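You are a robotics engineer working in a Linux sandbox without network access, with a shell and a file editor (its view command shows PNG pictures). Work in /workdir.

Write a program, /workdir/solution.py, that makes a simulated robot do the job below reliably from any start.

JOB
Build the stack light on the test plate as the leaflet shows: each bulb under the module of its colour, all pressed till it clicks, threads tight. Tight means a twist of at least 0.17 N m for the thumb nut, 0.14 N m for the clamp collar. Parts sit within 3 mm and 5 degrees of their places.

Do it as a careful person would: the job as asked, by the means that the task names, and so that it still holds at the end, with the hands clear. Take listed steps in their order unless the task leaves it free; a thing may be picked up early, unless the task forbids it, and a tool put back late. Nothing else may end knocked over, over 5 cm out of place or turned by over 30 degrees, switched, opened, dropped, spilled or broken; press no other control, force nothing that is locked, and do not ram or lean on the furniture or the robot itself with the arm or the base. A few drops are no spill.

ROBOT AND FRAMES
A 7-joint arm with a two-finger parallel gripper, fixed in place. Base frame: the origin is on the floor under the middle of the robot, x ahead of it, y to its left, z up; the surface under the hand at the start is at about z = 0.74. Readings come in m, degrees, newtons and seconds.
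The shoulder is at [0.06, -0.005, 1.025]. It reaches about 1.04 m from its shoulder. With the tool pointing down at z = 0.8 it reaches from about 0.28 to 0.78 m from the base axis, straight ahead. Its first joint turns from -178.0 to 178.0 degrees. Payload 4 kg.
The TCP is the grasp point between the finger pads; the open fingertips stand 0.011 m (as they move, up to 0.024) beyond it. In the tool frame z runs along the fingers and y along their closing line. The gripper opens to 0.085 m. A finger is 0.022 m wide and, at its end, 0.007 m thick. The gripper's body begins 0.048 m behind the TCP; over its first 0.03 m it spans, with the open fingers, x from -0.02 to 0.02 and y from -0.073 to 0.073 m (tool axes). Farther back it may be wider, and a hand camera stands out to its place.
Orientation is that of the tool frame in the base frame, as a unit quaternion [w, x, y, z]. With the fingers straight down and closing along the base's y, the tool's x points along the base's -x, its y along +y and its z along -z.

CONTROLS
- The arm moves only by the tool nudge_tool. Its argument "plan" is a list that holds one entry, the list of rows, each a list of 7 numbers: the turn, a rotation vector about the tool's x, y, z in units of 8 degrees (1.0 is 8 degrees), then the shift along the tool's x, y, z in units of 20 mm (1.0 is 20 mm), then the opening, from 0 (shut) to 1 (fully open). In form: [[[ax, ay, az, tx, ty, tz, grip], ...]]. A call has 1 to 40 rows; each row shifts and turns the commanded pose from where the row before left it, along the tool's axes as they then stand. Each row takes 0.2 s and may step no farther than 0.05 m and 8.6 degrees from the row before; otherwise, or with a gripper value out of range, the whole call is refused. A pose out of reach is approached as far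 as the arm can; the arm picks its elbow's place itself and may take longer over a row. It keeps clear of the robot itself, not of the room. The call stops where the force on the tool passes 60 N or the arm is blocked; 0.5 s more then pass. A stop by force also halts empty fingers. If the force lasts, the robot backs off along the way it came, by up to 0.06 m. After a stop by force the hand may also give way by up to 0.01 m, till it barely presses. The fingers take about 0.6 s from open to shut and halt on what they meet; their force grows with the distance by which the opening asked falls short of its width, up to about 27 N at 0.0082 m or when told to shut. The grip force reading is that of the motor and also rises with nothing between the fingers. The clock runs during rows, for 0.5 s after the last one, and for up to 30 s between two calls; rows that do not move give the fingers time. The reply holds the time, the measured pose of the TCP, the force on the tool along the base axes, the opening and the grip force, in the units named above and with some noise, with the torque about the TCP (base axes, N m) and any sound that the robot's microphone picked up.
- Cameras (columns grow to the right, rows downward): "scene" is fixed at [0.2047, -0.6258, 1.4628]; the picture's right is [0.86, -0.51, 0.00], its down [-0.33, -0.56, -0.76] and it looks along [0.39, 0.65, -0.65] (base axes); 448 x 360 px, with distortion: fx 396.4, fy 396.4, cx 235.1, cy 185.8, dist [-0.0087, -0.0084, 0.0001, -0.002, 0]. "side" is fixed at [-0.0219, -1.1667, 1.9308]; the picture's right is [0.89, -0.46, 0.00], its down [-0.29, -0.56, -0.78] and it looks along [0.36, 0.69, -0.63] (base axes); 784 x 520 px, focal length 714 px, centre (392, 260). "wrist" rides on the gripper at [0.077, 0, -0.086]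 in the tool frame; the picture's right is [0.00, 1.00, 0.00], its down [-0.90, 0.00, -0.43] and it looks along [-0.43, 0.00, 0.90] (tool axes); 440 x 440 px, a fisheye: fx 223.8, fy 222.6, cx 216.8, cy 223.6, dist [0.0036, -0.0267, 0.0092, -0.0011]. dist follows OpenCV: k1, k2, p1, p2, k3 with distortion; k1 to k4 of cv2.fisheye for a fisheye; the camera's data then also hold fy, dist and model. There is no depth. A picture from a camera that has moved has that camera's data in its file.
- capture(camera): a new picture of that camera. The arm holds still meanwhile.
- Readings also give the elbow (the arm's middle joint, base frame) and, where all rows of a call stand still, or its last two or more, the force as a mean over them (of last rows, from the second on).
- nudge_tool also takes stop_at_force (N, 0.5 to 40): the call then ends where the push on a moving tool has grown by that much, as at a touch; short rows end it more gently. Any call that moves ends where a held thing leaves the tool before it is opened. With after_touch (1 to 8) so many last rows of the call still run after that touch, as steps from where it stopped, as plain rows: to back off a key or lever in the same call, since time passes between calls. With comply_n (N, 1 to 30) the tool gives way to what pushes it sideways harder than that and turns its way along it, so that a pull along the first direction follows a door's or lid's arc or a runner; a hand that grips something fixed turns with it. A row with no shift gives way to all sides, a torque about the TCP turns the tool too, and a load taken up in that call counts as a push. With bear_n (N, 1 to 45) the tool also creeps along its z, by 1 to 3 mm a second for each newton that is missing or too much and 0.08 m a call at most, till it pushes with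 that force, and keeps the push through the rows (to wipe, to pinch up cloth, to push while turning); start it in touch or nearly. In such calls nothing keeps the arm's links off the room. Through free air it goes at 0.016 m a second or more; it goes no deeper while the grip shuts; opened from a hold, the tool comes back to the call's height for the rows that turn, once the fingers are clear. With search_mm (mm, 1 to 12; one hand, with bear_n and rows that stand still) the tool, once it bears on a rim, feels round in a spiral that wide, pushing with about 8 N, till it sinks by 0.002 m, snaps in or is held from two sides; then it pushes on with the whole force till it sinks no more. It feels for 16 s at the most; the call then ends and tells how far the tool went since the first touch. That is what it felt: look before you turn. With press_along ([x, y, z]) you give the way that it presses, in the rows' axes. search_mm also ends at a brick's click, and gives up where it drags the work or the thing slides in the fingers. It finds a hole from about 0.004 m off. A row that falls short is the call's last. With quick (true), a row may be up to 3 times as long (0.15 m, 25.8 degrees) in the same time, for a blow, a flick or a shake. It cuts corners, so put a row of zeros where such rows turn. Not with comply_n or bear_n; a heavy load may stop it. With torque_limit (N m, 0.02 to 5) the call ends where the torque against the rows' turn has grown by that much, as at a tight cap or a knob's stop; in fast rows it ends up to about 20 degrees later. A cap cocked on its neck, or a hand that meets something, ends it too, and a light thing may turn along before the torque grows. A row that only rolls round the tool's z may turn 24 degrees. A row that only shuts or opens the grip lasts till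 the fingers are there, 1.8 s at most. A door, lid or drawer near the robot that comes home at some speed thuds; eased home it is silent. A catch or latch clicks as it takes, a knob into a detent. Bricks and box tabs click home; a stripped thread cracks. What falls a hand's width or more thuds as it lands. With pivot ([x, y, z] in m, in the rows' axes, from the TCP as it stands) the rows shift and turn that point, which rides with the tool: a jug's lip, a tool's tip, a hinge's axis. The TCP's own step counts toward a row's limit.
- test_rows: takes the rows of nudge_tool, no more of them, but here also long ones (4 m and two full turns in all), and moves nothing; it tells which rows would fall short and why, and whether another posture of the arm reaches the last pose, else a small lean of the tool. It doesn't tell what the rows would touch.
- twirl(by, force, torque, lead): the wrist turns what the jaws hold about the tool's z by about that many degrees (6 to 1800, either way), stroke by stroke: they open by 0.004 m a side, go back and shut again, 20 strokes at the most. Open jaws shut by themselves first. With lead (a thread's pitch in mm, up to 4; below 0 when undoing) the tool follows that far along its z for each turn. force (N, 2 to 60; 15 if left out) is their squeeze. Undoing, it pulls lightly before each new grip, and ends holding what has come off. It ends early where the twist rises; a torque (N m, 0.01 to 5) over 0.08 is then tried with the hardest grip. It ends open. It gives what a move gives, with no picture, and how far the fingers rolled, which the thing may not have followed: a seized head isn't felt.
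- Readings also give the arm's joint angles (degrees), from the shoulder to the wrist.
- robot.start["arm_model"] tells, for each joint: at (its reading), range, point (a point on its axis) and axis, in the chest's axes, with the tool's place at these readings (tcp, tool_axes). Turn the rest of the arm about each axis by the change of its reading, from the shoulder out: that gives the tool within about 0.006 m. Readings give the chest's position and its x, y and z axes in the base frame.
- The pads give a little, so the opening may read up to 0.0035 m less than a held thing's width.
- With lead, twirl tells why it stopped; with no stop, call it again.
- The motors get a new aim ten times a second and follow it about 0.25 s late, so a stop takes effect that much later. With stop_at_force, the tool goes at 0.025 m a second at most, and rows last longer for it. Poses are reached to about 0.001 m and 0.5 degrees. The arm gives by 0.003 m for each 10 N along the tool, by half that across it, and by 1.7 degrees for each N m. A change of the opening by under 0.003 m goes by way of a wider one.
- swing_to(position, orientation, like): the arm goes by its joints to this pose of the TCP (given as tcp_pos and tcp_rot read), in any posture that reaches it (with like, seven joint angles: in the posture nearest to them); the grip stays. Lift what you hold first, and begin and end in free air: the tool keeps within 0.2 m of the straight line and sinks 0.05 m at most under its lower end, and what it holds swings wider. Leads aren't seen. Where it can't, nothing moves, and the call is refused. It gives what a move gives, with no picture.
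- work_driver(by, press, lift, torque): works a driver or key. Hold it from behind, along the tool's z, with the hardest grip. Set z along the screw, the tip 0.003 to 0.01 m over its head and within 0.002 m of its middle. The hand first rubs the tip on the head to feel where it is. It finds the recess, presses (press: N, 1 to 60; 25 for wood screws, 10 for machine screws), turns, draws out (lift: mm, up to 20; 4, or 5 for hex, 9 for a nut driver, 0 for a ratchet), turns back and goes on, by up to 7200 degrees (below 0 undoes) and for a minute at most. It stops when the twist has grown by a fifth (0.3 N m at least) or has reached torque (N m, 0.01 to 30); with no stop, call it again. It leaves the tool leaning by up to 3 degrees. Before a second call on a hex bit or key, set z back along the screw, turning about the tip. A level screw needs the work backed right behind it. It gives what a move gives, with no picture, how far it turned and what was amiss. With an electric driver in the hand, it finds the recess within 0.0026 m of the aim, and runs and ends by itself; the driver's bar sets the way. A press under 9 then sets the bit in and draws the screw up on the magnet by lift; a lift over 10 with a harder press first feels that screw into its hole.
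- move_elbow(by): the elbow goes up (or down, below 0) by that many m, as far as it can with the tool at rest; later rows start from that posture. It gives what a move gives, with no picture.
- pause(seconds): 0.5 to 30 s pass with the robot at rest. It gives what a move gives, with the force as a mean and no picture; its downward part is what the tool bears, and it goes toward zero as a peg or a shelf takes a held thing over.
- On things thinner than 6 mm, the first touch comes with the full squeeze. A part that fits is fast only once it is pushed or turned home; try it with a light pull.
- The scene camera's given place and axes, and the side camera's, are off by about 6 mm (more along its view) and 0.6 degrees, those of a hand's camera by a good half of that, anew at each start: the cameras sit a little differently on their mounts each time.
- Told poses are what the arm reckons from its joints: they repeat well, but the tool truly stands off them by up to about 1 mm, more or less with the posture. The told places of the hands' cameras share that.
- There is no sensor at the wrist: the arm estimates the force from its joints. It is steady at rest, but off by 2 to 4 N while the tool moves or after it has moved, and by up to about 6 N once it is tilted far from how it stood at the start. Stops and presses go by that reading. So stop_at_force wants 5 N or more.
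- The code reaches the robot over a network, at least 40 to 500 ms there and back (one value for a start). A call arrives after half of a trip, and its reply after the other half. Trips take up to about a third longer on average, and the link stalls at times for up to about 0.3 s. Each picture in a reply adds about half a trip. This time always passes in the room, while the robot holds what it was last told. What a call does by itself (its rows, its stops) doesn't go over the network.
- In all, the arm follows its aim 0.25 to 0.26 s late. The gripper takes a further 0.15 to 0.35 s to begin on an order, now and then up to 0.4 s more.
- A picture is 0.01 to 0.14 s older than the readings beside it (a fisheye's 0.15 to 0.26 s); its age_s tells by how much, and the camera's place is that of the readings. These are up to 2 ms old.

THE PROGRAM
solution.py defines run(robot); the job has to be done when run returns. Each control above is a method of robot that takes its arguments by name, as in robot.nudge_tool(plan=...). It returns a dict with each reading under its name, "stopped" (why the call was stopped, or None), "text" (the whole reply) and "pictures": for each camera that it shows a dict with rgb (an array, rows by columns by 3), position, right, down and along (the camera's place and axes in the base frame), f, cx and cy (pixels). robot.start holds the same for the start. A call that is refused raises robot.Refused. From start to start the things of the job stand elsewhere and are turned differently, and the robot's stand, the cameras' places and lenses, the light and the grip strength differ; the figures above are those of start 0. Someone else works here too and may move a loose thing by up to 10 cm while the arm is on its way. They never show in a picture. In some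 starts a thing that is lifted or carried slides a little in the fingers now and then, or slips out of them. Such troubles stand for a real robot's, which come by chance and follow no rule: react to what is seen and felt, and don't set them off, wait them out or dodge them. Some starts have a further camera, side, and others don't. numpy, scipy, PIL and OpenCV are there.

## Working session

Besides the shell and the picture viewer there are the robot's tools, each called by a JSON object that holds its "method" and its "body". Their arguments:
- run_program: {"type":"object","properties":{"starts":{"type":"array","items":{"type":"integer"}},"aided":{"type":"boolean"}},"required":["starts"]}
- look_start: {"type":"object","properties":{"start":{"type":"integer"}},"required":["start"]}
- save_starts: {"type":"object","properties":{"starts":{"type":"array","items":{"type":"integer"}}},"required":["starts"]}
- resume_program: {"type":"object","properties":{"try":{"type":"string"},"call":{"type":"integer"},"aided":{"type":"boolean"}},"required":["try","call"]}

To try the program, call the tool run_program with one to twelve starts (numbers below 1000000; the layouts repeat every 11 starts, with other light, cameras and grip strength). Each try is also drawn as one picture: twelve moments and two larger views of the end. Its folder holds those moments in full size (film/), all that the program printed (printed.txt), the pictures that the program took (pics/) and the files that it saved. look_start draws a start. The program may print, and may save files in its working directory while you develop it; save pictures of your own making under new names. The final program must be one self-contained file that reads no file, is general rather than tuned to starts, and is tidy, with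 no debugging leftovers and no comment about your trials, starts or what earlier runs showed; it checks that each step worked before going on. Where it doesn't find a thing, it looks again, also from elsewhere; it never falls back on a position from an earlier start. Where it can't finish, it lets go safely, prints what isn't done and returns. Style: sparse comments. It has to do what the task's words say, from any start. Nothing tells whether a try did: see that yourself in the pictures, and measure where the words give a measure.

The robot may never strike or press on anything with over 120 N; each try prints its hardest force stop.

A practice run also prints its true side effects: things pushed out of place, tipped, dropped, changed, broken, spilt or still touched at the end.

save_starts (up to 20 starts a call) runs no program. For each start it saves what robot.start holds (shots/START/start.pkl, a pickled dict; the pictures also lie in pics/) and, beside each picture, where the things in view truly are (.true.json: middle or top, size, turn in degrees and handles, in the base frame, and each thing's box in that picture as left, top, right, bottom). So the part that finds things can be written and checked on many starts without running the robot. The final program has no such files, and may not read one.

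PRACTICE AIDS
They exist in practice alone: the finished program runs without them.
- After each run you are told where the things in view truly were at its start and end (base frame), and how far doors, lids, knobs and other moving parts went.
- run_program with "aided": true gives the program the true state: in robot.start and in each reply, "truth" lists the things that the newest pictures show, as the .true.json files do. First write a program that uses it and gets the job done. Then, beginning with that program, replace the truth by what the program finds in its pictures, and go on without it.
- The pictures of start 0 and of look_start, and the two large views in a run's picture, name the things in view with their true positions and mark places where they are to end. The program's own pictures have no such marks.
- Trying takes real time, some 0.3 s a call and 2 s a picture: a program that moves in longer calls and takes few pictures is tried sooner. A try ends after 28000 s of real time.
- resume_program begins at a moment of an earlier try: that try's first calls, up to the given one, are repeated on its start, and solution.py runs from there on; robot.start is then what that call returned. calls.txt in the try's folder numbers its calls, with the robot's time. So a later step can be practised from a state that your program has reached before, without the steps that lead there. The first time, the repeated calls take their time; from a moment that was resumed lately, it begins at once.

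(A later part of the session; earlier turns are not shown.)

```bash
cd /workdir; python3 -c "
import cv2, numpy as np
ims=[cv2.resize(cv2.imread(f'runs/002_start0/pics/{n:03d}_wrist.png'),None,fx=2,fy=2,interpolation=cv2.INTER_CUBIC) for n in (2,4,7,11)]
cv2.imwrite('v/a.png',np.vstack([np.hstack(ims[:2]),np.hstack(ims[2:])]))
import pickle
for s in range(11):
    d=pickle.load(open(f'shots/{s}/start.pkl','rb'))
    p=d['pictures']['wrist']
    from scipy.spatial.transform import Rotation as Rot
    q=d['tcp_rot'];R=Rot.from_quat([q[1],q[2],q[3],q[0]]).as_matrix()
    print(s,d['joint angles'],d['arm_model']['range'][1::2], d['arm_model']['point'][1], np.round(R.T@(p['position']-d['tcp_pos']),4), np.round(R.T@p['along'],4), np.round(R.T@p['right'],4),p['f'],p['fy'],p['cx'],p['cy'],p['dist'],p['age_s'])
"

```

```text
0 [-0.2, 32.2, -39.2, 81.0, 20.4, 74.0, 139.7] [[-126.0, 126.0], [2.0, 145.0], [-117.0, 117.0]] [0.06, -0.0054, 0.0] [ 0.077   0.0003 -0.0866] [-0.4319  0.0025  0.9019] [ 8.0e-04  1.0e+00 -2.4e-03] 223.8 222.6 216.8 223.6 [ 0.0036 -0.0267  0.0092 -0.0011] 0.194
1 [-41.0, 13.9, 4.0, 82.4, -1.1, 83.6, -135.1] [[-126.0, 126.0], [2.0, 145.0], [-117.0, 117.0]] [0.0565, -0.0041, 0.0] [ 0.0769  0.     -0.0867] [-4.290e-01  8.000e-04  9.033e-01] [ 6.e-04  1.e+00 -5.e-04] 223.8 222.6 216.8 223.6 [ 0.0036 -0.0267  0.0092 -0.0011] 0.24
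2 [-4.5, 20.0, -41.1, 94.3, 13.8, 70.8, 140.7] [[-126.0, 126.0], [2.0, 145.0], [-117.0, 117.0]] [0.0596, -0.0054, 0.0] [ 0.077  -0.0001 -0.0868] [-4.305e-01 -9.000e-04  9.026e-01] [-3.e-04  1.e+00  8.e-04] 223.8 222.6 216.8 223.6 [ 0.0036 -0.0267  0.0092 -0.0011] 0.239
3 [-50.0, 28.0, 21.7, 78.9, -10.4, 75.0, -108.0] [[-126.0, 126.0], [2.0, 145.0], [-117.0, 117.0]] [0.0559, -0.0035, 0.0] [ 0.0769  0.0002 -0.0866] [-4.311e-01  2.000e-04  9.023e-01] [1.2e-03 1.0e+00 4.0e-04] 223.8 222.6 216.8 223.6 [ 0.0036 -0.0267  0.0092 -0.0011] 0.156
4 [15.1, 23.7, -25.0, 89.5, 10.4, 69.1, 137.9] [[-126.0, 126.0], [2.0, 145.0], [-117.0, 117.0]] [0.0614, -0.0052, 0.0] [ 0.0766 -0.0002 -0.0867] [-0.4304  0.0021  0.9026] [ 0.0013  1.     -0.0016] 223.8 222.6 216.8 223.6 [ 0.0036 -0.0267  0.0092 -0.0011] 0.192
5 [9.0, 24.7, 44.0, 78.6, -17.1, 83.2, -145.7] [[-126.0, 126.0], [2.0, 145.0], [-117.0, 117.0]] [0.0608, -0.0053, 0.0] [ 0.0765  0.0004 -0.0867] [-0.4295 -0.0023  0.9031] [-0.0022  1.      0.0015] 223.8 222.6 216.8 223.6 [ 0.0036 -0.0267  0.0092 -0.0011] 0.193
6 [121.6, -43.4, 78.6, 87.1, 43.0, 99.8, 141.9] [[-126.0, 126.0], [2.0, 145.0], [-117.0, 117.0]] [0.0646, 0.0028, 0.0] [ 0.0767 -0.0005 -0.0865] [-4.299e-01 -6.000e-04  9.028e-01] [0.0014 1.     0.0013] 223.8 222.6 216.8 223.6 [ 0.0036 -0.0267  0.0092 -0.0011] 0.21
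7 [-10.5, 34.5, -47.2, 81.7, 25.6, 74.8, 141.8] [[-126.0, 126.0], [2.0, 145.0], [-117.0, 117.0]] [0.059, -0.0053, 0.0] [ 0.0765  0.0001 -0.0867] [-0.4301  0.001   0.9029] [-2.0e-04  1.0e+00 -1.3e-03] 223.8 222.6 216.8 223.6 [ 0.0036 -0.0267  0.0092 -0.0011] 0.195
8 [-42.0, 14.3, 3.0, 85.3, -0.9, 80.4, -135.0] [[-126.0, 126.0], [2.0, 145.0], [-117.0, 117.0]] [0.0564, -0.004, 0.0] [ 0.0769  0.0002 -0.0867] [-4.300e-01 -3.000e-04  9.029e-01] [-1.e-04  1.e+00  3.e-04] 223.8 222.6 216.8 223.6 [ 0.0036 -0.0267  0.0092 -0.0011] 0.263
9 [4.3, 19.0, -33.9, 94.7, 11.2, 69.7, 139.3] [[-126.0, 126.0], [2.0, 145.0], [-117.0, 117.0]] [0.0604, -0.0054, 0.0] [ 0.0761  0.0002 -0.0864] [-0.4286  0.0021  0.9034] [ 0.0021  1.     -0.0013] 223.8 222.6 216.8 223.6 [ 0.0036 -0.0267  0.0092 -0.0011] 0.22
10 [-6.7, 28.8, -42.9, 88.4, 20.1, 70.9, 140.8] [[-126.0, 126.0], [2.0, 145.0], [-117.0, 117.0]] [0.0594, -0.0053, 0.0] [ 0.0765  0.0004 -0.0864] [-0.428  -0.0019  0.9037] [-8.0e-04  1.0e+00  1.7e-03] 223.8 222.6 216.8 223.6 [ 0.0036 -0.0267  0.0092 -0.0011] 0.2
```

View /workdir/v/a.png

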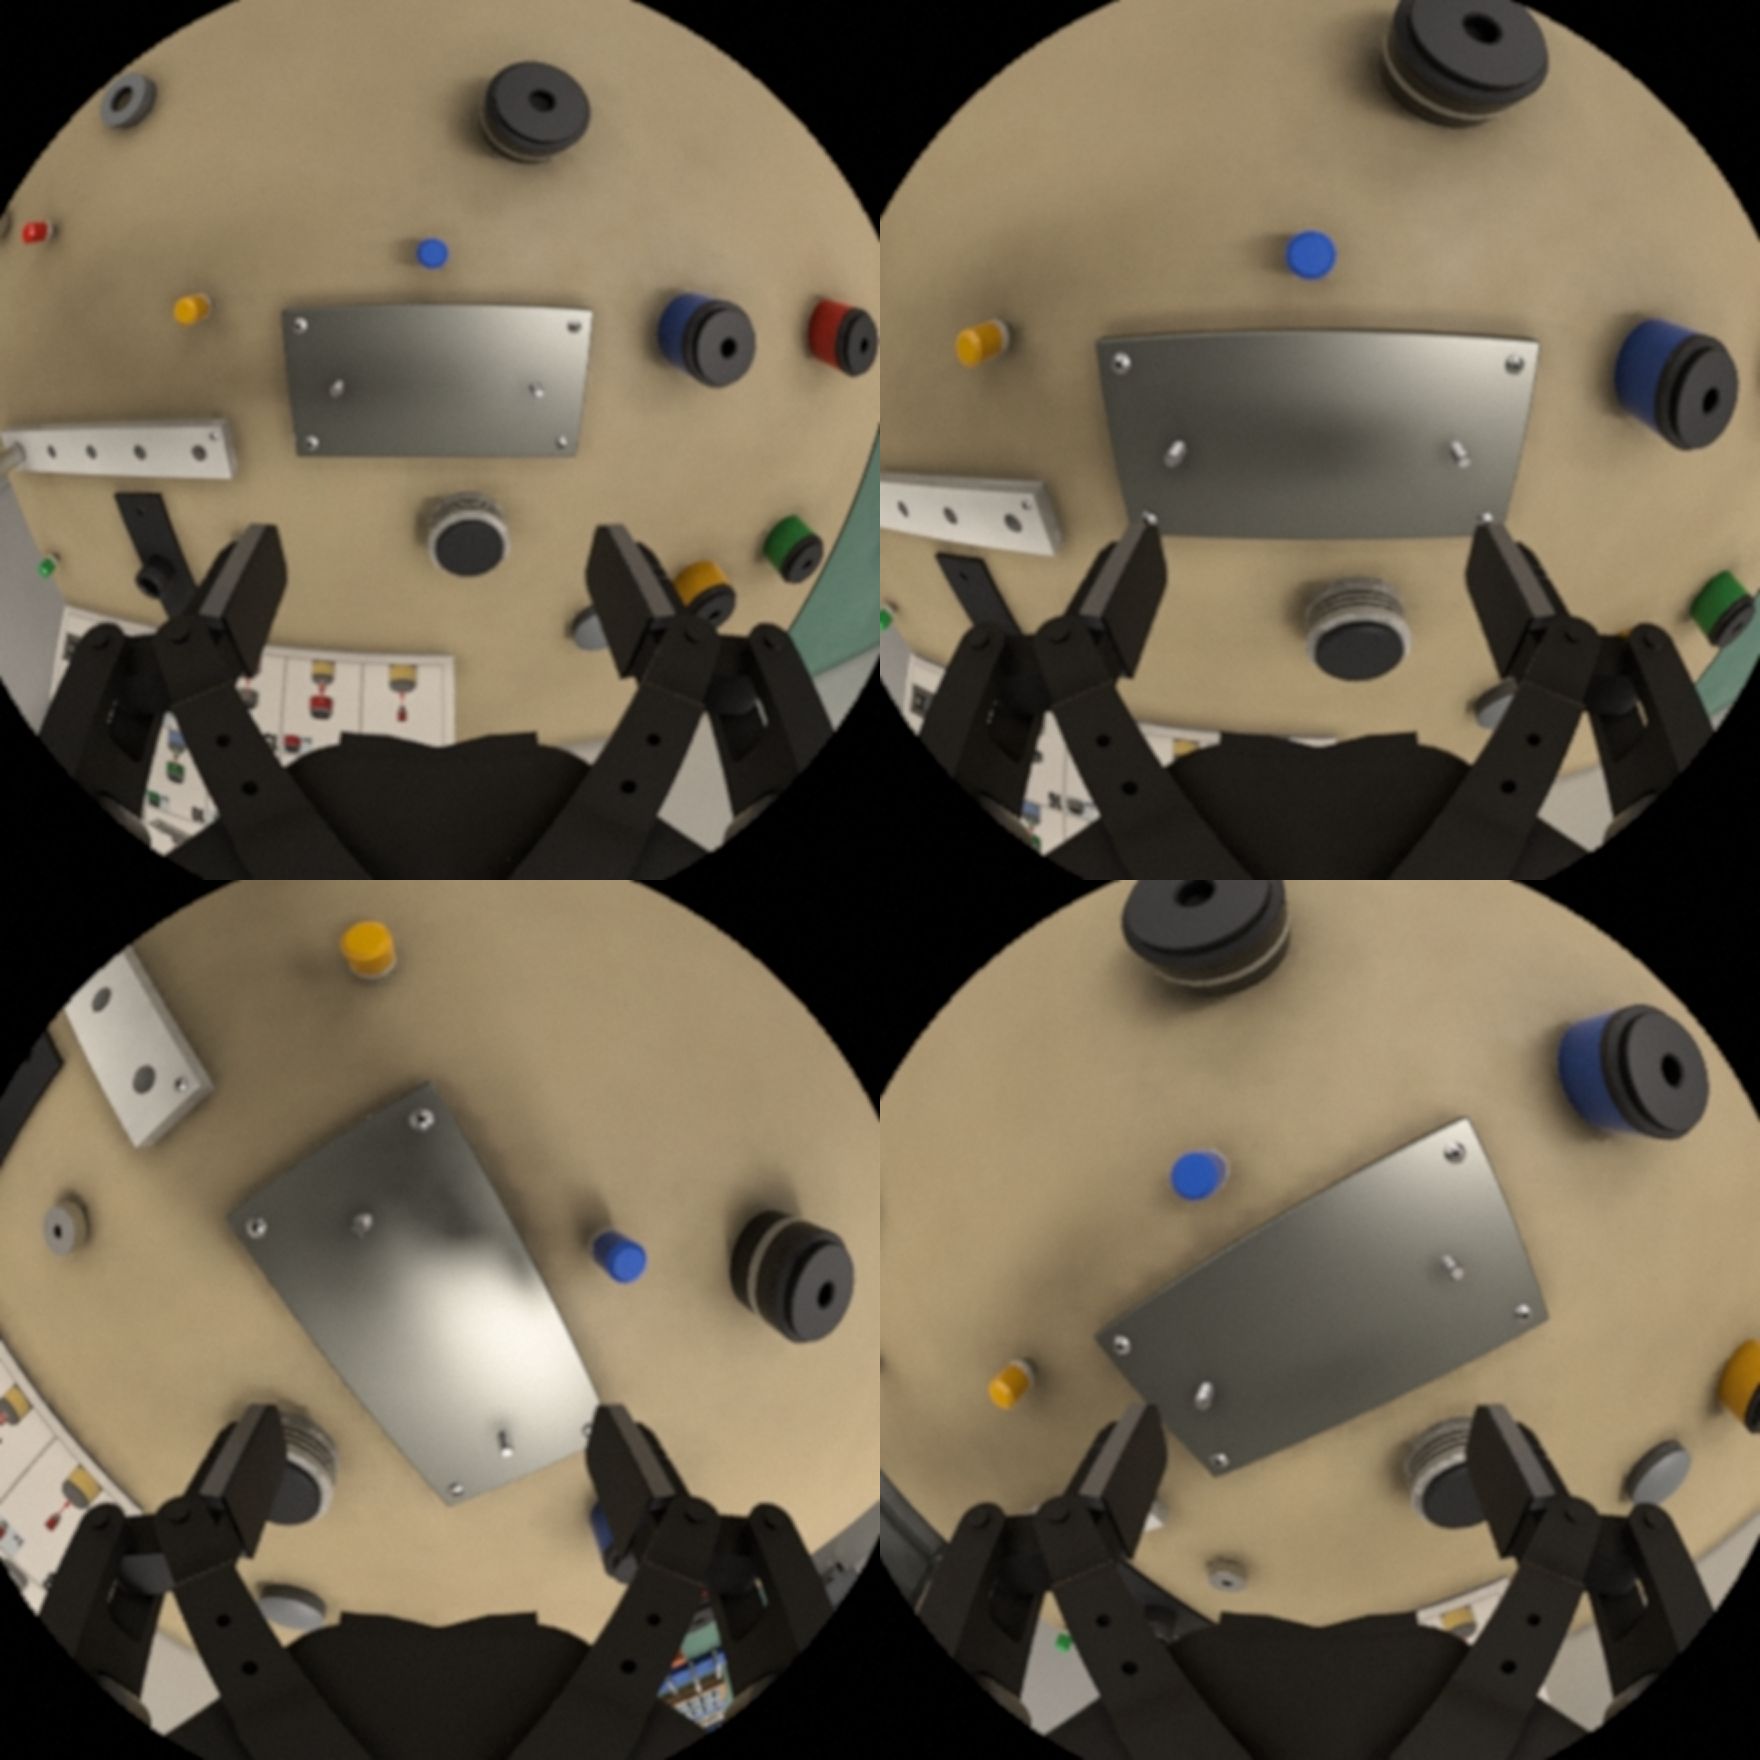

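```bash
cd /workdir; cat > dev/base0.py <<'EOF'
import math, time, pickle
import numpy as np, cv2
from scipy.spatial.transform import Rotation as Rot
np.set_printoptions(suppress=True, linewidth=200)

def quat_mat(q):
    return Rot.from_quat([q[1], q[2], q[3], q[0]]).as_matrix()
def mat_quat(R):
    q = Rot.from_matrix(R).as_quat(); return [float(q[3]), float(q[0]), float(q[1]), float(q[2])]
DOWN = np.diag([-1.0, 1.0, -1.0])
def Rz(d): return Rot.from_euler('z', d, degrees=True).as_matrix()
def Ry(d): return Rot.from_euler('y', d, degrees=True).as_matrix()
def Rx(d): return Rot.from_euler('x', d, degrees=True).as_matrix()
def pose(yaw, tilt=0.0):
    """yaw 0: camera on +x side. tilt>0: fingers point to the camera's side."""
    return Rz(yaw) @ Ry(-tilt) @ Rz(180) @ DOWN
def split(R):
    z = R[:, 2]; ax = np.cross([0, 0, -1.0], z); s = np.linalg.norm(ax)
    tv = ax / s * math.atan2(s, -z[2]) if s > 1e-9 else np.zeros(3)
    x = Rot.from_rotvec(-tv).apply(R[:, 0])
    return math.degrees(math.atan2(x[1], x[0])), tv
def join(yaw, tv):
    return Rot.from_rotvec(tv).as_matrix() @ pose(yaw)
def wrap(a): return (a + 180) % 360 - 180
def az(p): return math.degrees(math.atan2(p[1], p[0] - 0.06))

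class Arm:
    def __init__(s, robot):
        s.r = robot; s.log = []; s.t0 = time.time(); s.quiet = False
        s.take(robot.start, 'start'); s.g = min(1.0, s.width / 0.085)
    def take(s, rep, what):
        s.rep = rep
        if 'tcp_pos' in rep:
            s.p = np.array(rep['tcp_pos'], float); s.R = quat_mat(rep['tcp_rot'])
            s.width = rep['grip_width']; s.f = np.array(rep['force']); s.q = np.array(rep['joint angles'])
        s.log.append((what, rep))
        if not s.quiet:
            t = rep['text'].split('\n')
            print('--', len(s.log) - 1, what, '| real %.0f' % (time.time() - s.t0), '| stopped', rep.get('stopped'))
            if len(t) > 1: print('     ' + ' | '.join(x for x in t if not x.startswith(('chest', 'elbow', 'joints allow'))))
        return rep
    def rows(s, p, R, step=0.04, turn=7.5):
        p0, R0 = s.p, s.R
        y0, t0 = split(R0); y1, t1 = split(R)
        y0 = az(p0) + wrap(y0 - az(p0)); y1 = az(p) + wrap(y1 - az(p))
        n = max(1, math.ceil(np.linalg.norm(p - p0) / step), math.ceil((abs(y1 - y0) + np.degrees(np.linalg.norm(t1 - t0))) / turn))
        out = []; Ra = R0
        for i in range(1, n + 1):
            Rb = join(y0 + (y1 - y0) * i / n, t0 + (t1 - t0) * i / n)
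            rv = Rot.from_matrix(Ra.T @ Rb).as_rotvec()
            out.append([float(x) for x in (*(np.degrees(rv) / 8), *(Ra.T @ (p - p0) / n / 0.02), s.g)])
            Ra = Rb
        return out
    def go(s, p, R=None, g=None, step=0.04, turn=7.5, hold=0, **kw):
        p = np.array(p, float); R = s.R if R is None else R
        if g is not None: s.g = g
        rows = s.rows(p, R, step=step, turn=turn) + [[0, 0, 0, 0, 0, 0, s.g]] * hold
        while rows:
            rep = s.take(s.r.nudge_tool(plan=[rows[:40]], **kw), f'go {np.round(p,4)} {kw}'); rows = rows[40:]
        if not s.quiet: print('     err mm', np.round((s.p - p) * 1000, 2), 'deg', np.round(np.degrees(Rot.from_matrix(s.R @ R.T).as_rotvec()), 2))
        return rep
    def still(s, n=1, g=None, **kw):
        if g is not None: s.g = g
        return s.take(s.r.nudge_tool(plan=[[[0, 0, 0, 0, 0, 0, s.g]] * n], **kw), f'still {n} g={s.g} {kw}')
    def call(s, name, **kw):
        return s.take(getattr(s.r, name)(**kw), f'{name} {kw}')
    def shot(s, cam='wrist'):
        return s.call('capture', camera=cam)
    def home(s):
        return s.call('swing_to', position=[0.5, 0.0, 1.02], orientation=mat_quat(pose(0)), like=[0, 25, 0, 80, 0, 75, 0])
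    def save(s):
        pickle.dump(s.log, open('log.pkl', 'wb'))
EOF
cat > dev/e2.py <<'EOF'

def run(robot):
    a = Arm(robot)
    T = robot.start['truth']
    a.home(); a.shot()
    c = np.array([0.56, 0.07, 0.0])
    for z, yaw in [(0.83, 0), (0.83, -75), (0.83, -150), (0.83, 75), (0.83, 150), (0.9, 90), (0.9, -90), (0.9, 0)]:
        a.go(c + [0, 0, z], pose(yaw)); a.shot()
    def top(name, i=0):
        t = [t for t in T if t['name'] == name][i]
        return np.array([*t['centre'][:2], t['foot_top_z'][1]])
    for name, i, yaws in [('light module', 0, (0, 120, -100)), ('terminal housing', 0, (0, 120, -100)), ('buzzer', 0, (0, 120, -100)),
                          ('top cap', 0, (120, -100)), ('led bulb', 2, (0, 120, -120)), ('clamp collar', 0, (0, 100, -120)), ('thumb nut', 0, (0, 100, -120)),
                          ('tower pole', 0, (0, 100, -120)), ('tower foot', 0, (90, -90, 135))]:
        p = top(name, i)
        a.go([a.p[0], a.p[1], 0.88]); a.go([p[0], p[1], 0.88], pose(yaws[0]))
        for k, yaw in enumerate(yaws):
            a.go(p + [0, 0, 0.035], pose(yaw)); a.shot()
            if k == 0 and name not in ('tower foot',):
                a.go(p + [0, 0, 0.02] - Rz(yaw) @ [0.02, 0, 0], pose(yaw, -35 if name in('light module', 'terminal housing','led bulb', 'clamp collar','thumb nut') else 0)); a.shot()
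                a.go(p + [0, 0, 0.035], pose(yaw))
    a.go([0.6, -0.1, 0.95], pose(0))
    for y in (0.0, -0.1, -0.2):
        a.go([0.72, y, 0.87], pose(0, 45)); a.shot()
    a.save()
EOF
cat dev/base0.py dev/e2.py > solution.py
```

```text
(no output)
```

{"method": "run_program", "body": {"starts": [0], "aided": true}}

```text
start 0: the program ran to its end; ended at 234 s after 119 calls; force stops 0; side effects: none; picture: runs/003_start0/film.png
truly, at the start (base frame, m): tower foot middle [0.705, -0.152, 0.756], turned -178.0 degrees; thumb nut middle [0.408, -0.264, 0.747], turned 65.0 degrees; thumb nut middle [0.676, -0.063, 0.747], turned 4.0 degrees; tower pole middle [0.598, -0.28, 0.781], turned -90.0 degrees; clamp collar middle [0.361, -0.119, 0.747], turned -130.0 degrees; terminal housing middle [0.41, 0.116, 0.761], turned -143.0 degrees; led bulb middle [0.486, 0.068, 0.755], turned 5.0 degrees; light module middle [0.521, 0.225, 0.761], turned -83.0 degrees; led bulb middle [0.719, -0.305, 0.755], turned 50.0 degrees; light module middle [0.688, 0.379, 0.761], turned 61.0 degrees; led bulb middle [0.507, -0.063, 0.755], turned -126.0 degrees; light module middle [0.726, 0.288, 0.761], turned 160.0 degrees; led bulb middle [0.433, -0.195, 0.755], turned 63.0 degrees; light module middle [0.504, 0.358, 0.761], turned -150.0 degrees; buzzer middle [0.655, 0.09, 0.756], turned 78.0 degrees; top cap middle [0.76, 0.206, 0.749], turned 167.0 degrees
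truly, at the end (base frame, m): tower foot middle [0.705, -0.152, 0.756], turned -178.0 degrees; thumb nut middle [0.408, -0.264, 0.747], turned 65.0 degrees; thumb nut middle [0.676, -0.063, 0.747], turned 4.0 degrees; tower pole middle [0.598, -0.28, 0.781], turned -90.0 degrees; clamp collar middle [0.361, -0.119, 0.747], turned -130.0 degrees; terminal housing middle [0.41, 0.116, 0.761], turned -143.0 degrees; led bulb middle [0.486, 0.068, 0.755], turned 5.0 degrees; light module middle [0.521, 0.225, 0.761], turned -83.0 degrees; led bulb middle [0.719, -0.305, 0.755], turned 50.0 degrees; light module middle [0.688, 0.379, 0.761], turned 61.0 degrees; led bulb middle [0.507, -0.063, 0.755], turned -126.0 degrees; light module middle [0.726, 0.288, 0.761], turned 160.0 degrees; led bulb middle [0.433, -0.195, 0.755], turned 63.0 degrees; light module middle [0.504, 0.358, 0.761], turned -150.0 degrees; buzzer middle [0.673, 0.039, 0.756], turned 80.0 degrees; top cap middle [0.76, 0.206, 0.749], turned 167.0 degrees
0.705 -0.152  0.807] {} | real 175 | stopped None
     time_s: 216.0 | tcp_pos: [0.7045, -0.1524, 0.8075] | tcp_rot: [0.001, 0.708, -0.706, -0.002] | force: [-0.1, -0.8, -0.8] | moment: [0.15, -0.19, 0.13] | grip_width: 0.0851 | gripper_force: 0.0 | joint angles: [2.1, 65.8, 46.0, 50.5, -42.4, 77.0, -57.3]
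     err mm [-0.5 -0.4  0.5] deg [0.08 0.24 0.16]
-- 110 capture {'camera': 'wrist'} | real 176 | stopped None
-- 111 go [ 0.705 -0.152  0.807] {} | real 179 | stopped None
     time_s: 223.2 | tcp_pos: [0.7043, -0.1525, 0.8072] | tcp_rot: [0.002, 0.383, 0.924, 0.0] | force: [-0.3, 0.2, -1.3] | moment: [-0.02, -0.15, 0.06] | grip_width: 0.0851 | gripper_force: 0.1 | joint angles: [-12.2, 60.8, 3.4, 50.3, -3.2, 68.7, 149.9]
     err mm [-0.7 -0.5  0.2] deg [-0.09 -0.21 -0.03]
-- 112 capture {'camera': 'wrist'} | real 181 | stopped None
-- 113 go [ 0.6  -0.1   0.95] {} | real 183 | stopped None
     time_s: 227.9 | tcp_pos: [0.6004, -0.0988, 0.9502] | tcp_rot: [-0.001, 1.0, 0.001, -0.001] | force: [-0.5, -0.5, -0.4] | moment: [0.13, -0.24, 0.07] | grip_width: 0.0851 | gripper_force: 0.0 | joint angles: [8.8, 39.8, 36.6, 73.0, -23.3, 74.7, 27.6]
     err mm [0.4 1.2 0.2] deg [0.11 0.11 0.11]
-- 114 go [0.72 0.   0.87] {} | real 185 | stopped None
     time_s: 230.7 | tcp_pos: [0.7204, -0.0011, 0.8699] | tcp_rot: [0.004, 0.924, -0.002, 0.383] | force: [-1.0, 1.4, 1.0] | moment: [0.07, -0.12, 0.06] | grip_width: 0.0851 | gripper_force: 0.1 | joint angles: [-15.8, 42.3, -23.8, 106.3, -47.2, -18.2, 55.4]
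     err mm [ 0.4 -1.1 -0.1] deg [-0.34 -0.03 -0.39]
-- 115 capture {'camera': 'wrist'} | real 186 | stopped None
-- 116 go [ 0.72 -0.1   0.87] {} | real 187 | stopped None
     time_s: 232.3 | tcp_pos: [0.72, -0.0995, 0.8686] | tcp_rot: [-0.004, 0.925, 0.002, 0.381] | force: [0.3, 1.3, -0.4] | moment: [-0.04, -0.32, 0.03] | grip_width: 0.0851 | gripper_force: 0.1 | joint angles: [-31.4, 44.3, -27.9, 103.8, -34.8, -10.3, 55.1]
     err mm [ 0.   0.5 -1.4] deg [0.34 0.23 0.39]
-- 117 capture {'camera': 'wrist'} | real 188 | stopped None
-- 118 go [ 0.72 -0.2   0.87] {} | real 188 | stopped None
     time_s: 233.9 | tcp_pos: [0.7196, -0.2008, 0.8709] | tcp_rot: [0.002, 0.923, -0.001, 0.384] | force: [-0.5, 1.8, -0.4] | moment: [-0.05, -0.23, -0.02] | grip_width: 0.0851 | gripper_force: 0.0 | joint angles: [-43.2, 47.3, -30.1, 97.6, -27.2, -2.4, 57.5]
     err mm [-0.4 -0.8  0.9] deg [-0.17 -0.18 -0.19]
-- 119 capture {'camera': 'wrist'} | real 190 | stopped None
```

```bash
cd /workdir; grep -v "^     err" runs/003_start0/printed.txt | sed -e 's/| force.*| joint/| joint/' | cut -c1-260 | head -130; python3 -c "
import cv2, numpy as np, glob
fs=sorted(glob.glob('runs/003_start0/pics/*_wrist.png'))[1:]
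print(len(fs))
ims=[]
for f in fs:
    im=cv2.imread(f); cv2.putText(im,f[-13:-10],(5,25),0,0.9,(255,255,255),2); ims.append(im)
while len(ims)%16: ims.append(ims[0]*0)
for k in range(len(ims)//16):
    cv2.imwrite(f'v/m{k}.png',np.vstack([np.hstack(ims[k*16+r*4:k*16+r*4+4]) for r in range(4)]))
"
```

```text
-- 0 start | real 0 | stopped None
     time_s: 0.0 | tcp_pos: [0.5072, 0.1937, 0.9886] | tcp_rot: [-0.001, 0.0, 1.0, 0.0] | joint angles: [-0.2, 32.2, -39.2, 81.0, 20.4, 74.0, 139.7]
-- 1 swing_to {'position': [0.5, 0.0, 1.02], 'orientation': [0.0, 1.0, -6.123233995736766e-17, 0.0], 'like': [0, 25, 0, 80, 0, 75, 0]} | real 4 | stopped None
     time_s: 7.8 | tcp_pos: [0.4998, 0.0001, 1.0198] | tcp_rot: [0.0, 1.0, -0.001, 0.0] | joint angles: [-0.9, 19.4, -0.9, 87.8, 0.3, 72.9, -0.2]
-- 2 capture {'camera': 'wrist'} | real 6 | stopped None
-- 3 go [0.56 0.07 0.83] {} | real 7 | stopped None
     time_s: 9.9 | tcp_pos: [0.5605, 0.0703, 0.8303] | tcp_rot: [0.001, 1.0, 0.0, 0.0] | joint angles: [7.2, 39.9, -1.1, 91.5, 1.0, 48.7, -8.8]
-- 4 capture {'camera': 'wrist'} | real 8 | stopped None
-- 5 go [0.56 0.07 0.83] {} | real 10 | stopped None
     time_s: 13.1 | tcp_pos: [0.5595, 0.0702, 0.8303] | tcp_rot: [-0.002, 0.793, -0.61, -0.001] | joint angles: [19.5, 40.4, 19.1, 92.5, -16.4, 49.8, -69.2]
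-- 6 capture {'camera': 'wrist'} | real 12 | stopped None
-- 7 go [0.56 0.07 0.83] {} | real 13 | stopped None
     time_s: 16.2 | tcp_pos: [0.5591, 0.0701, 0.8305] | tcp_rot: [0.002, -0.26, 0.966, -0.001] | joint angles: [31.4, 44.0, 39.0, 93.2, -32.4, 54.3, -130.9]
-- 8 capture {'camera': 'wrist'} | real 15 | stopped None
-- 9 go [0.56 0.07 0.83] {} | real 19 | stopped None
     time_s: 23.3 | tcp_pos: [0.5594, 0.0696, 0.8308] | tcp_rot: [0.0, 0.793, 0.609, -0.001] | joint angles: [-5.0, 41.9, -20.9, 91.1, 18.1, 50.4, 52.5]
-- 10 capture {'camera': 'wrist'} | real 20 | stopped None
-- 11 go [0.56 0.07 0.83] {} | real 22 | stopped None
     time_s: 26.4 | tcp_pos: [0.5607, 0.0701, 0.8291] | tcp_rot: [-0.001, 0.26, 0.965, 0.0] | joint angles: [-15.3, 47.2, -40.0, 90.4, 34.7, 55.6, 114.0]
-- 12 capture {'camera': 'wrist'} | real 23 | stopped None
-- 13 go [0.56 0.07 0.9 ] {} | real 24 | stopped None
     time_s: 29.0 | tcp_pos: [0.5596, 0.0702, 0.9011] | tcp_rot: [0.0, 0.709, 0.705, 0.001] | joint angles: [-8.7, 37.2, -27.5, 86.5, 18.6, 60.8, 66.6]
-- 14 capture {'camera': 'wrist'} | real 26 | stopped None
-- 15 go [0.56 0.07 0.9 ] {} | real 29 | stopped None
     time_s: 34.7 | tcp_pos: [0.5593, 0.0704, 0.9001] | tcp_rot: [0.002, 0.708, -0.706, -0.001] | joint angles: [19.1, 34.8, 18.2, 87.5, -11.8, 60.0, -87.9]
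-- 16 capture {'camera': 'wrist'} | real 30 | stopped None
-- 17 go [0.56 0.07 0.9 ] {} | real 32 | stopped None
     time_s: 38.2 | tcp_pos: [0.5602, 0.0698, 0.9006] | tcp_rot: [-0.002, 1.0, 0.003, 0.0] | joint angles: [4.6, 34.3, -4.9, 87.0, 3.0, 58.8, -10.0]
-- 18 capture {'camera': 'wrist'} | real 33 | stopped None
-- 19 go [0.5602 0.0698 0.88  ] {} | real 34 | stopped None
     time_s: 39.3 | tcp_pos: [0.5604, 0.0699, 0.8803] | tcp_rot: [-0.002, 1.0, 0.001, 0.0] | joint angles: [4.8, 35.9, -4.7, 88.5, 3.0, 55.8, -10.2]
-- 20 go [0.521 0.225 0.88 ] {} | real 35 | stopped None
     time_s: 41.1 | tcp_pos: [0.5213, 0.2252, 0.8794] | tcp_rot: [0.0, 1.0, 0.0, 0.0] | joint angles: [23.1, 36.8, -4.5, 86.8, 3.2, 56.5, -28.5]
-- 21 go [0.521 0.225 0.817] {} | real 36 | stopped None
     time_s: 42.1 | tcp_pos: [0.521, 0.2241, 0.8168] | tcp_rot: [0.001, 1.0, 0.0, 0.0] | joint angles: [23.4, 42.0, -4.0, 90.5, 3.7, 47.6, -28.8]
-- 22 capture {'camera': 'wrist'} | real 37 | stopped None
-- 23 go [0.501 0.225 0.802] {} | real 38 | stopped None
     time_s: 44.1 | tcp_pos: [0.501, 0.2251, 0.8029] | tcp_rot: [-0.001, 0.955, 0.0, -0.297] | joint angles: [16.5, 65.0, -8.8, 53.5, -4.7, 94.1, -21.5]
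-- 24 capture {'camera': 'wrist'} | real 40 | stopped None
-- 25 go [0.521 0.225 0.817] {} | real 41 | stopped None
     time_s: 46.0 | tcp_pos: [0.5216, 0.2248, 0.8164] | tcp_rot: [0.001, 1.0, -0.002, -0.004] | joint angles: [22.6, 42.5, -5.2, 89.7, 4.5, 48.6, -29.6]
-- 26 go [0.521 0.225 0.817] {} | real 43 | stopped None
     time_s: 50.1 | tcp_pos: [0.5211, 0.2257, 0.8166] | tcp_rot: [0.002, 0.496, 0.868, -0.001] | joint angles: [5.4, 47.7, -35.8, 89.6, 32.9, 53.6, 68.2]
-- 27 capture {'camera': 'wrist'} | real 45 | stopped None
-- 28 go [0.521 0.225 0.817] {} | real 48 | stopped None
     time_s: 57.0 | tcp_pos: [0.5207, 0.225, 0.8159] | tcp_rot: [0.003, -0.639, 0.769, 0.003] | joint angles: [38.9, 42.9, 21.8, 91.5, -20.0, 49.3, -109.9]
-- 29 capture {'camera': 'wrist'} | real 50 | stopped None
-- 30 go [0.5207 0.225  0.88  ] {} | real 50 | stopped None
     time_s: 58.4 | tcp_pos: [0.5208, 0.2256, 0.8805] | tcp_rot: [0.001, -0.64, 0.768, 0.001] | joint angles: [40.4, 37.6, 24.0, 87.6, -17.1, 58.3, -112.2]
-- 31 go [0.41  0.116 0.88 ] {} | real 52 | stopped None
     time_s: 61.8 | tcp_pos: [0.4105, 0.116, 0.8801] | tcp_rot: [-0.002, 1.0, 0.003, 0.0] | joint angles: [16.8, 21.2, -1.5, 115.2, 0.6, 43.5, -18.3]
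-- 32 go [0.41  0.116 0.817] {} | real 53 | stopped None
     time_s: 62.9 | tcp_pos: [0.41, 0.1151, 0.8168] | tcp_rot: [0.002, 1.0, -0.002, 0.0] | joint angles: [17.5, 28.9, -0.8, 119.2, 1.1, 32.0, -19.3]
-- 33 capture {'camera': 'wrist'} | real 55 | stopped None
-- 34 go [0.39  0.116 0.802] {} | real 56 | stopped None
     time_s: 64.9 | tcp_pos: [0.3903, 0.1161, 0.8029] | tcp_rot: [-0.003, 0.954, 0.001, -0.299] | joint angles: [9.7, 49.6, -4.8, 90.9, -4.7, 73.5, -11.2]
-- 35 capture {'camera': 'wrist'} | real 57 | stopped None
-- 36 go [0.41  0.116 0.817] {} | real 58 | stopped None
     time_s: 66.8 | tcp_pos: [0.4103, 0.1161, 0.8165] | tcp_rot: [0.002, 1.0, -0.002, -0.001] | joint angles: [17.6, 29.0, -0.8, 119.1, 1.0, 32.1, -19.4]
-- 37 go [0.41  0.116 0.817] {} | real 60 | stopped None
     time_s: 70.9 | tcp_pos: [0.4098, 0.1157, 0.816] | tcp_rot: [0.0, 0.499, 0.867, 0.001] | joint angles: [-6.6, 34.0, -34.4, 118.5, 31.9, 36.7, 70.7]
-- 38 capture {'camera': 'wrist'} | real 62 | stopped None
-- 39 go [0.41  0.116 0.817] {} | real 65 | stopped None
     time_s: 77.9 | tcp_pos: [0.4094, 0.1167, 0.8163] | tcp_rot: [-0.002, -0.642, 0.767, 0.0] | joint angles: [38.7, 30.6, 27.9, 120.0, -24.3, 35.0, -94.0]
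-- 40 capture {'camera': 'wrist'} | real 67 | stopped None
-- 41 go [0.4094 0.1167 0.88  ] {} | real 67 | stopped None
     time_s: 79.3 | tcp_pos: [0.41, 0.1164, 0.88] | tcp_rot: [0.0, -0.643, 0.766, 0.0] | joint angles: [43.4, 23.0, 33.2, 116.1, -17.4, 45.7, -99.9]
-- 42 go [0.655 0.09  0.88 ] {} | real 69 | stopped None
     time_s: 83.0 | tcp_pos: [0.6548, 0.0895, 0.8792] | tcp_rot: [-0.001, 1.0, -0.002, 0.001] | joint angles: [10.9, 47.5, 5.2, 65.0, -4.2, 67.5, -5.9]
-- 43 go [0.655 0.09  0.807] {} | real 71 | stopped None
     time_s: 84.2 | tcp_pos: [0.6544, 0.0904, 0.8063] | tcp_rot: [0.001, 1.0, 0.003, -0.004] | joint angles: [10.8, 52.8, 4.7, 68.5, -4.3, 59.4, -5.4]
-- 44 capture {'camera': 'wrist'} | real 72 | stopped None
-- 45 go [0.635 0.09  0.792] {} | real 73 | stopped None
     time_s: 85.5 | tcp_pos: [0.635, 0.0895, 0.793] | tcp_rot: [-0.001, 1.0, -0.002, 0.002] | joint angles: [11.1, 51.1, 4.6, 75.4, -4.5, 53.5, -5.7]
-- 46 capture {'camera': 'wrist'} | real 74 | stopped None
-- 47 go [0.655 0.09  0.807] {} | real 75 | stopped None
     time_s: 86.7 | tcp_pos: [0.6545, 0.0899, 0.8058] | tcp_rot: [0.0, 1.0, -0.002, 0.001] | joint angles: [10.8, 52.4, 4.8, 69.5, -4.5, 58.2, -5.7]
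-- 48 go [0.655 0.09  0.807] {} | real 77 | stopped None
     time_s: 90.8 | tcp_pos: [0.6551, 0.0905, 0.8086] | tcp_rot: [0.0, 0.495, 0.869, -0.001] | joint angles: [-3.0, 55.3, -24.6, 68.1, 22.9, 61.4, 97.5]
-- 49 capture {'camera': 'wrist'} | real 78 | stopped None
-- 50 go [0.655 0.09  0.807] {} | real 82 | stopped None
     time_s: 97.7 | tcp_pos: [0.6553, 0.0901, 0.8051] | tcp_rot: [-0.001, -0.639, 0.769, -0.001] | joint angles: [22.0, 54.6, 28.1, 69.7, -25.7, 61.8, -92.6]
-- 51 capture {'camera': 'wrist'} | real 84 | stopped None
-- 52 go [0.6553 0.0901 0.88  ] {} | real 84 | stopped None
     time_s: 99.3 | tcp_pos: [0.6555, 0.0903, 0.8804] | tcp_rot: [0.0, -0.639, 0.769, -0.001] | joint angles: [22.2, 49.5, 29.6, 65.3, -23.3, 70.7, -94.4]
-- 53 go [0.76  0.206 0.88 ] {} | real 88 | stopped None
     time_s: 105.8 | tcp_pos: [0.7492, 0.196, 0.8791] | tcp_rot: [0.001, 0.632, 0.775, -0.001] | joint angles: [15.8, 76.2, -3.6, 2.3, 3.8, 101.5, 85.7] | out of reach, approached as far as the arm can: row 28 (row 28: joint 4 at its end (1 is at the shoulder)
-- 54 go [0.76  0.206 0.793] {} | real 90 | stopped None
     time_s: 107.0 | tcp_pos: [0.7607, 0.2058, 0.7932] | tcp_rot: [0.0, 0.501, 0.866, 0.002] | joint angles: [15.9, 80.7, -5.0, 7.8, 4.8, 91.4, 103.3]
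-- 55 capture {'camera': 'wrist'} | real 91 | stopped None
-- 56 go [0.77   0.1887 0.778 ] {} | real 92 | stopped None
     time_s: 108.4 | tcp_pos: [0.769, 0.1883, 0.7777] | tcp_rot: [0.001, 0.498, 0.867, 0.001] | joint angles: [14.7, 84.3, -3.0, 2.2, 2.9, 93.3, 105.4]
-- 57 capture {'camera': 'wrist'} | real 93 | stopped None
-- 58 go [0.76  0.206 0.793] {} | real 93 | stopped None
     time_s: 110.0 | tcp_pos: [0.7609, 0.2065, 0.7931] | tcp_rot: [0.0, 0.501, 0.866, 0.0] | joint angles: [16.3, 82.9, 0.5, 2.4, -0.4, 94.8, 103.5]
-- 59 go [0.76  0.206 0.793] {} | real 98 | stopped None
     time_s: 116.7 | tcp_pos: [0.7609, 0.2057, 0.7924] | tcp_rot: [-0.002, -0.642, 0.767, -0.002] | joint angles: [17.4, 82.5, 44.3, 2.4, -43.8, 95.9, -115.7]
-- 60 capture {'camera': 'wrist'} | real 99 | stopped None
-- 61 go [0.7609 0.2057 0.88  ] {} | real 101 | stopped None
     time_s: 119.0 | tcp_pos: [0.7588, 0.2064, 0.8212] | tcp_rot: [0.0, -0.643, 0.766, -0.003] | joint angles: [17.4, 80.5, 47.5, 1.8, -47.0, 98.1, -115.9] | out of reach, approached as far as the arm can: row 2 (row 2: joint 4 at its end (1 is at the shoulder
-- 62 go [ 0.507 -0.063  0.88 ] {} | real 103 | stopped None
     time_s: 123.1 | tcp_pos: [0.5061, -0.0633, 0.8798] | tcp_rot: [-0.003, 1.0, 0.002, 0.003] | joint angles: [5.1, 30.2, 19.9, 100.8, -13.3, 51.0, 20.9]
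-- 63 go [ 0.507 -0.063  0.805] {} | real 104 | stopped None
     time_s: 124.1 | tcp_pos: [0.5073, -0.0639, 0.805] | tcp_rot: [0.001, 1.0, -0.004, -0.004] | joint angles: [4.5, 38.2, 19.0, 104.1, -17.6, 41.0, 23.7]
-- 64 capture {'camera': 'wrist'} | real 105 | stopped None
-- 65 go [ 0.487 -0.063  0.79 ] {} | real 106 | stopped None
     time_s: 126.3 | tcp_pos: [0.4866, -0.0625, 0.7899] | tcp_rot: [0.002, 0.954, 0.001, -0.301] | joint angles: [4.0, 60.3, 20.4, 69.8, -10.4, 87.0, 16.1]
-- 66 capture {'camera': 'wrist'} | real 107 | stopped None
-- 67 go [ 0.507 -0.063  0.805] {} | real 108 | stopped None
     time_s: 128.3 | tcp_pos: [0.5072, -0.063, 0.8044] | tcp_rot: [0.001, 1.0, 0.002, 0.002] | joint angles: [3.7, 37.8, 17.5, 104.7, -16.7, 39.8, 23.5]
-- 68 go [ 0.507 -0.063  0.805] {} | real 110 | stopped None
     time_s: 132.3 | tcp_pos: [0.5071, -0.0635, 0.8045] | tcp_rot: [-0.003, 0.501, 0.866, 0.001] | joint angles: [-18.8, 38.8, -15.7, 103.3, 14.9, 40.1, 114.8]
-- 69 capture {'camera': 'wrist'} | real 112 | stopped None
-- 70 go [ 0.507 -0.063  0.805] {} | real 116 | stopped None
     time_s: 139.9 | tcp_pos: [0.507, -0.0622, 0.8049] | tcp_rot: [0.002, -0.499, 0.867, -0.003] | joint angles: [23.6, 45.4, 49.8, 105.7, -44.8, 50.4, -72.1]
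-- 71 capture {'camera': 'wrist'} | real 117 | stopped None
-- 72 go [ 0.507  -0.0622  0.88  ] {} | real 118 | stopped None
     time_s: 141.2 | tcp_pos: [0.5078, -0.0627, 0.8799] | tcp_rot: [0.003, -0.5, 0.866, -0.003] | joint angles: [27.6, 39.0, 56.5, 101.5, -37.4, 59.9, -77.4]
-- 73 go [ 0.361 -0.119  0.88 ] {} | real 120 | stopped None
     time_s: 145.3 | tcp_pos: [0.3606, -0.1191, 0.8807] | tcp_rot: [-0.001, 1.0, 0.002, -0.002] | joint angles: [1.3, 17.3, 28.7, 123.6, -12.3, 42.0, 35.7]
-- 74 go [ 0.361 -0.119  0.79 ] {} | real 121 | stopped None
     time_s: 146.5 | tcp_pos: [0.3608, -0.1193, 0.7891] | tcp_rot: [0.0, 1.0, 0.0, -0.004] | joint angles: [-7.2, 30.4, 19.4, 128.9, -23.4, 24.5, 45.6]
-- 75 capture {'camera': 'wrist'} | real 122 | stopped None
-- 76 go [ 0.341 -0.119  0.775] {} | real 123 | stopped None
     time_s: 148.4 | tcp_pos: [0.342, -0.1187, 0.7761] | tcp_rot: [0.002, 0.955, -0.003, -0.297] | joint angles: [4.1, 51.5, 29.3, 102.2, -11.3, 64.4, 29.5]
-- 77 capture {'camera': 'wrist'} | real 125 | stopped None
-- 78 go [ 0.361 -0.119  0.79 ] {} | real 126 | stopped None
     time_s: 150.3 | tcp_pos: [0.36, -0.1191, 0.7897] | tcp_rot: [-0.004, 1.0, -0.001, -0.002] | joint angles: [-7.9, 30.1, 19.0, 129.1, -24.0, 24.4, 46.5]
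-- 79 go [ 0.361 -0.119  0.79 ] {} | real 127 | stopped None
     time_s: 153.8 | tcp_pos: [0.3612, -0.1194, 0.7899] | tcp_rot: [0.003, 0.641, 0.767, 0.001] | joint angles: [-27.5, 29.8, -7.5, 128.7, 10.2, 21.7, 111.8]
46
```

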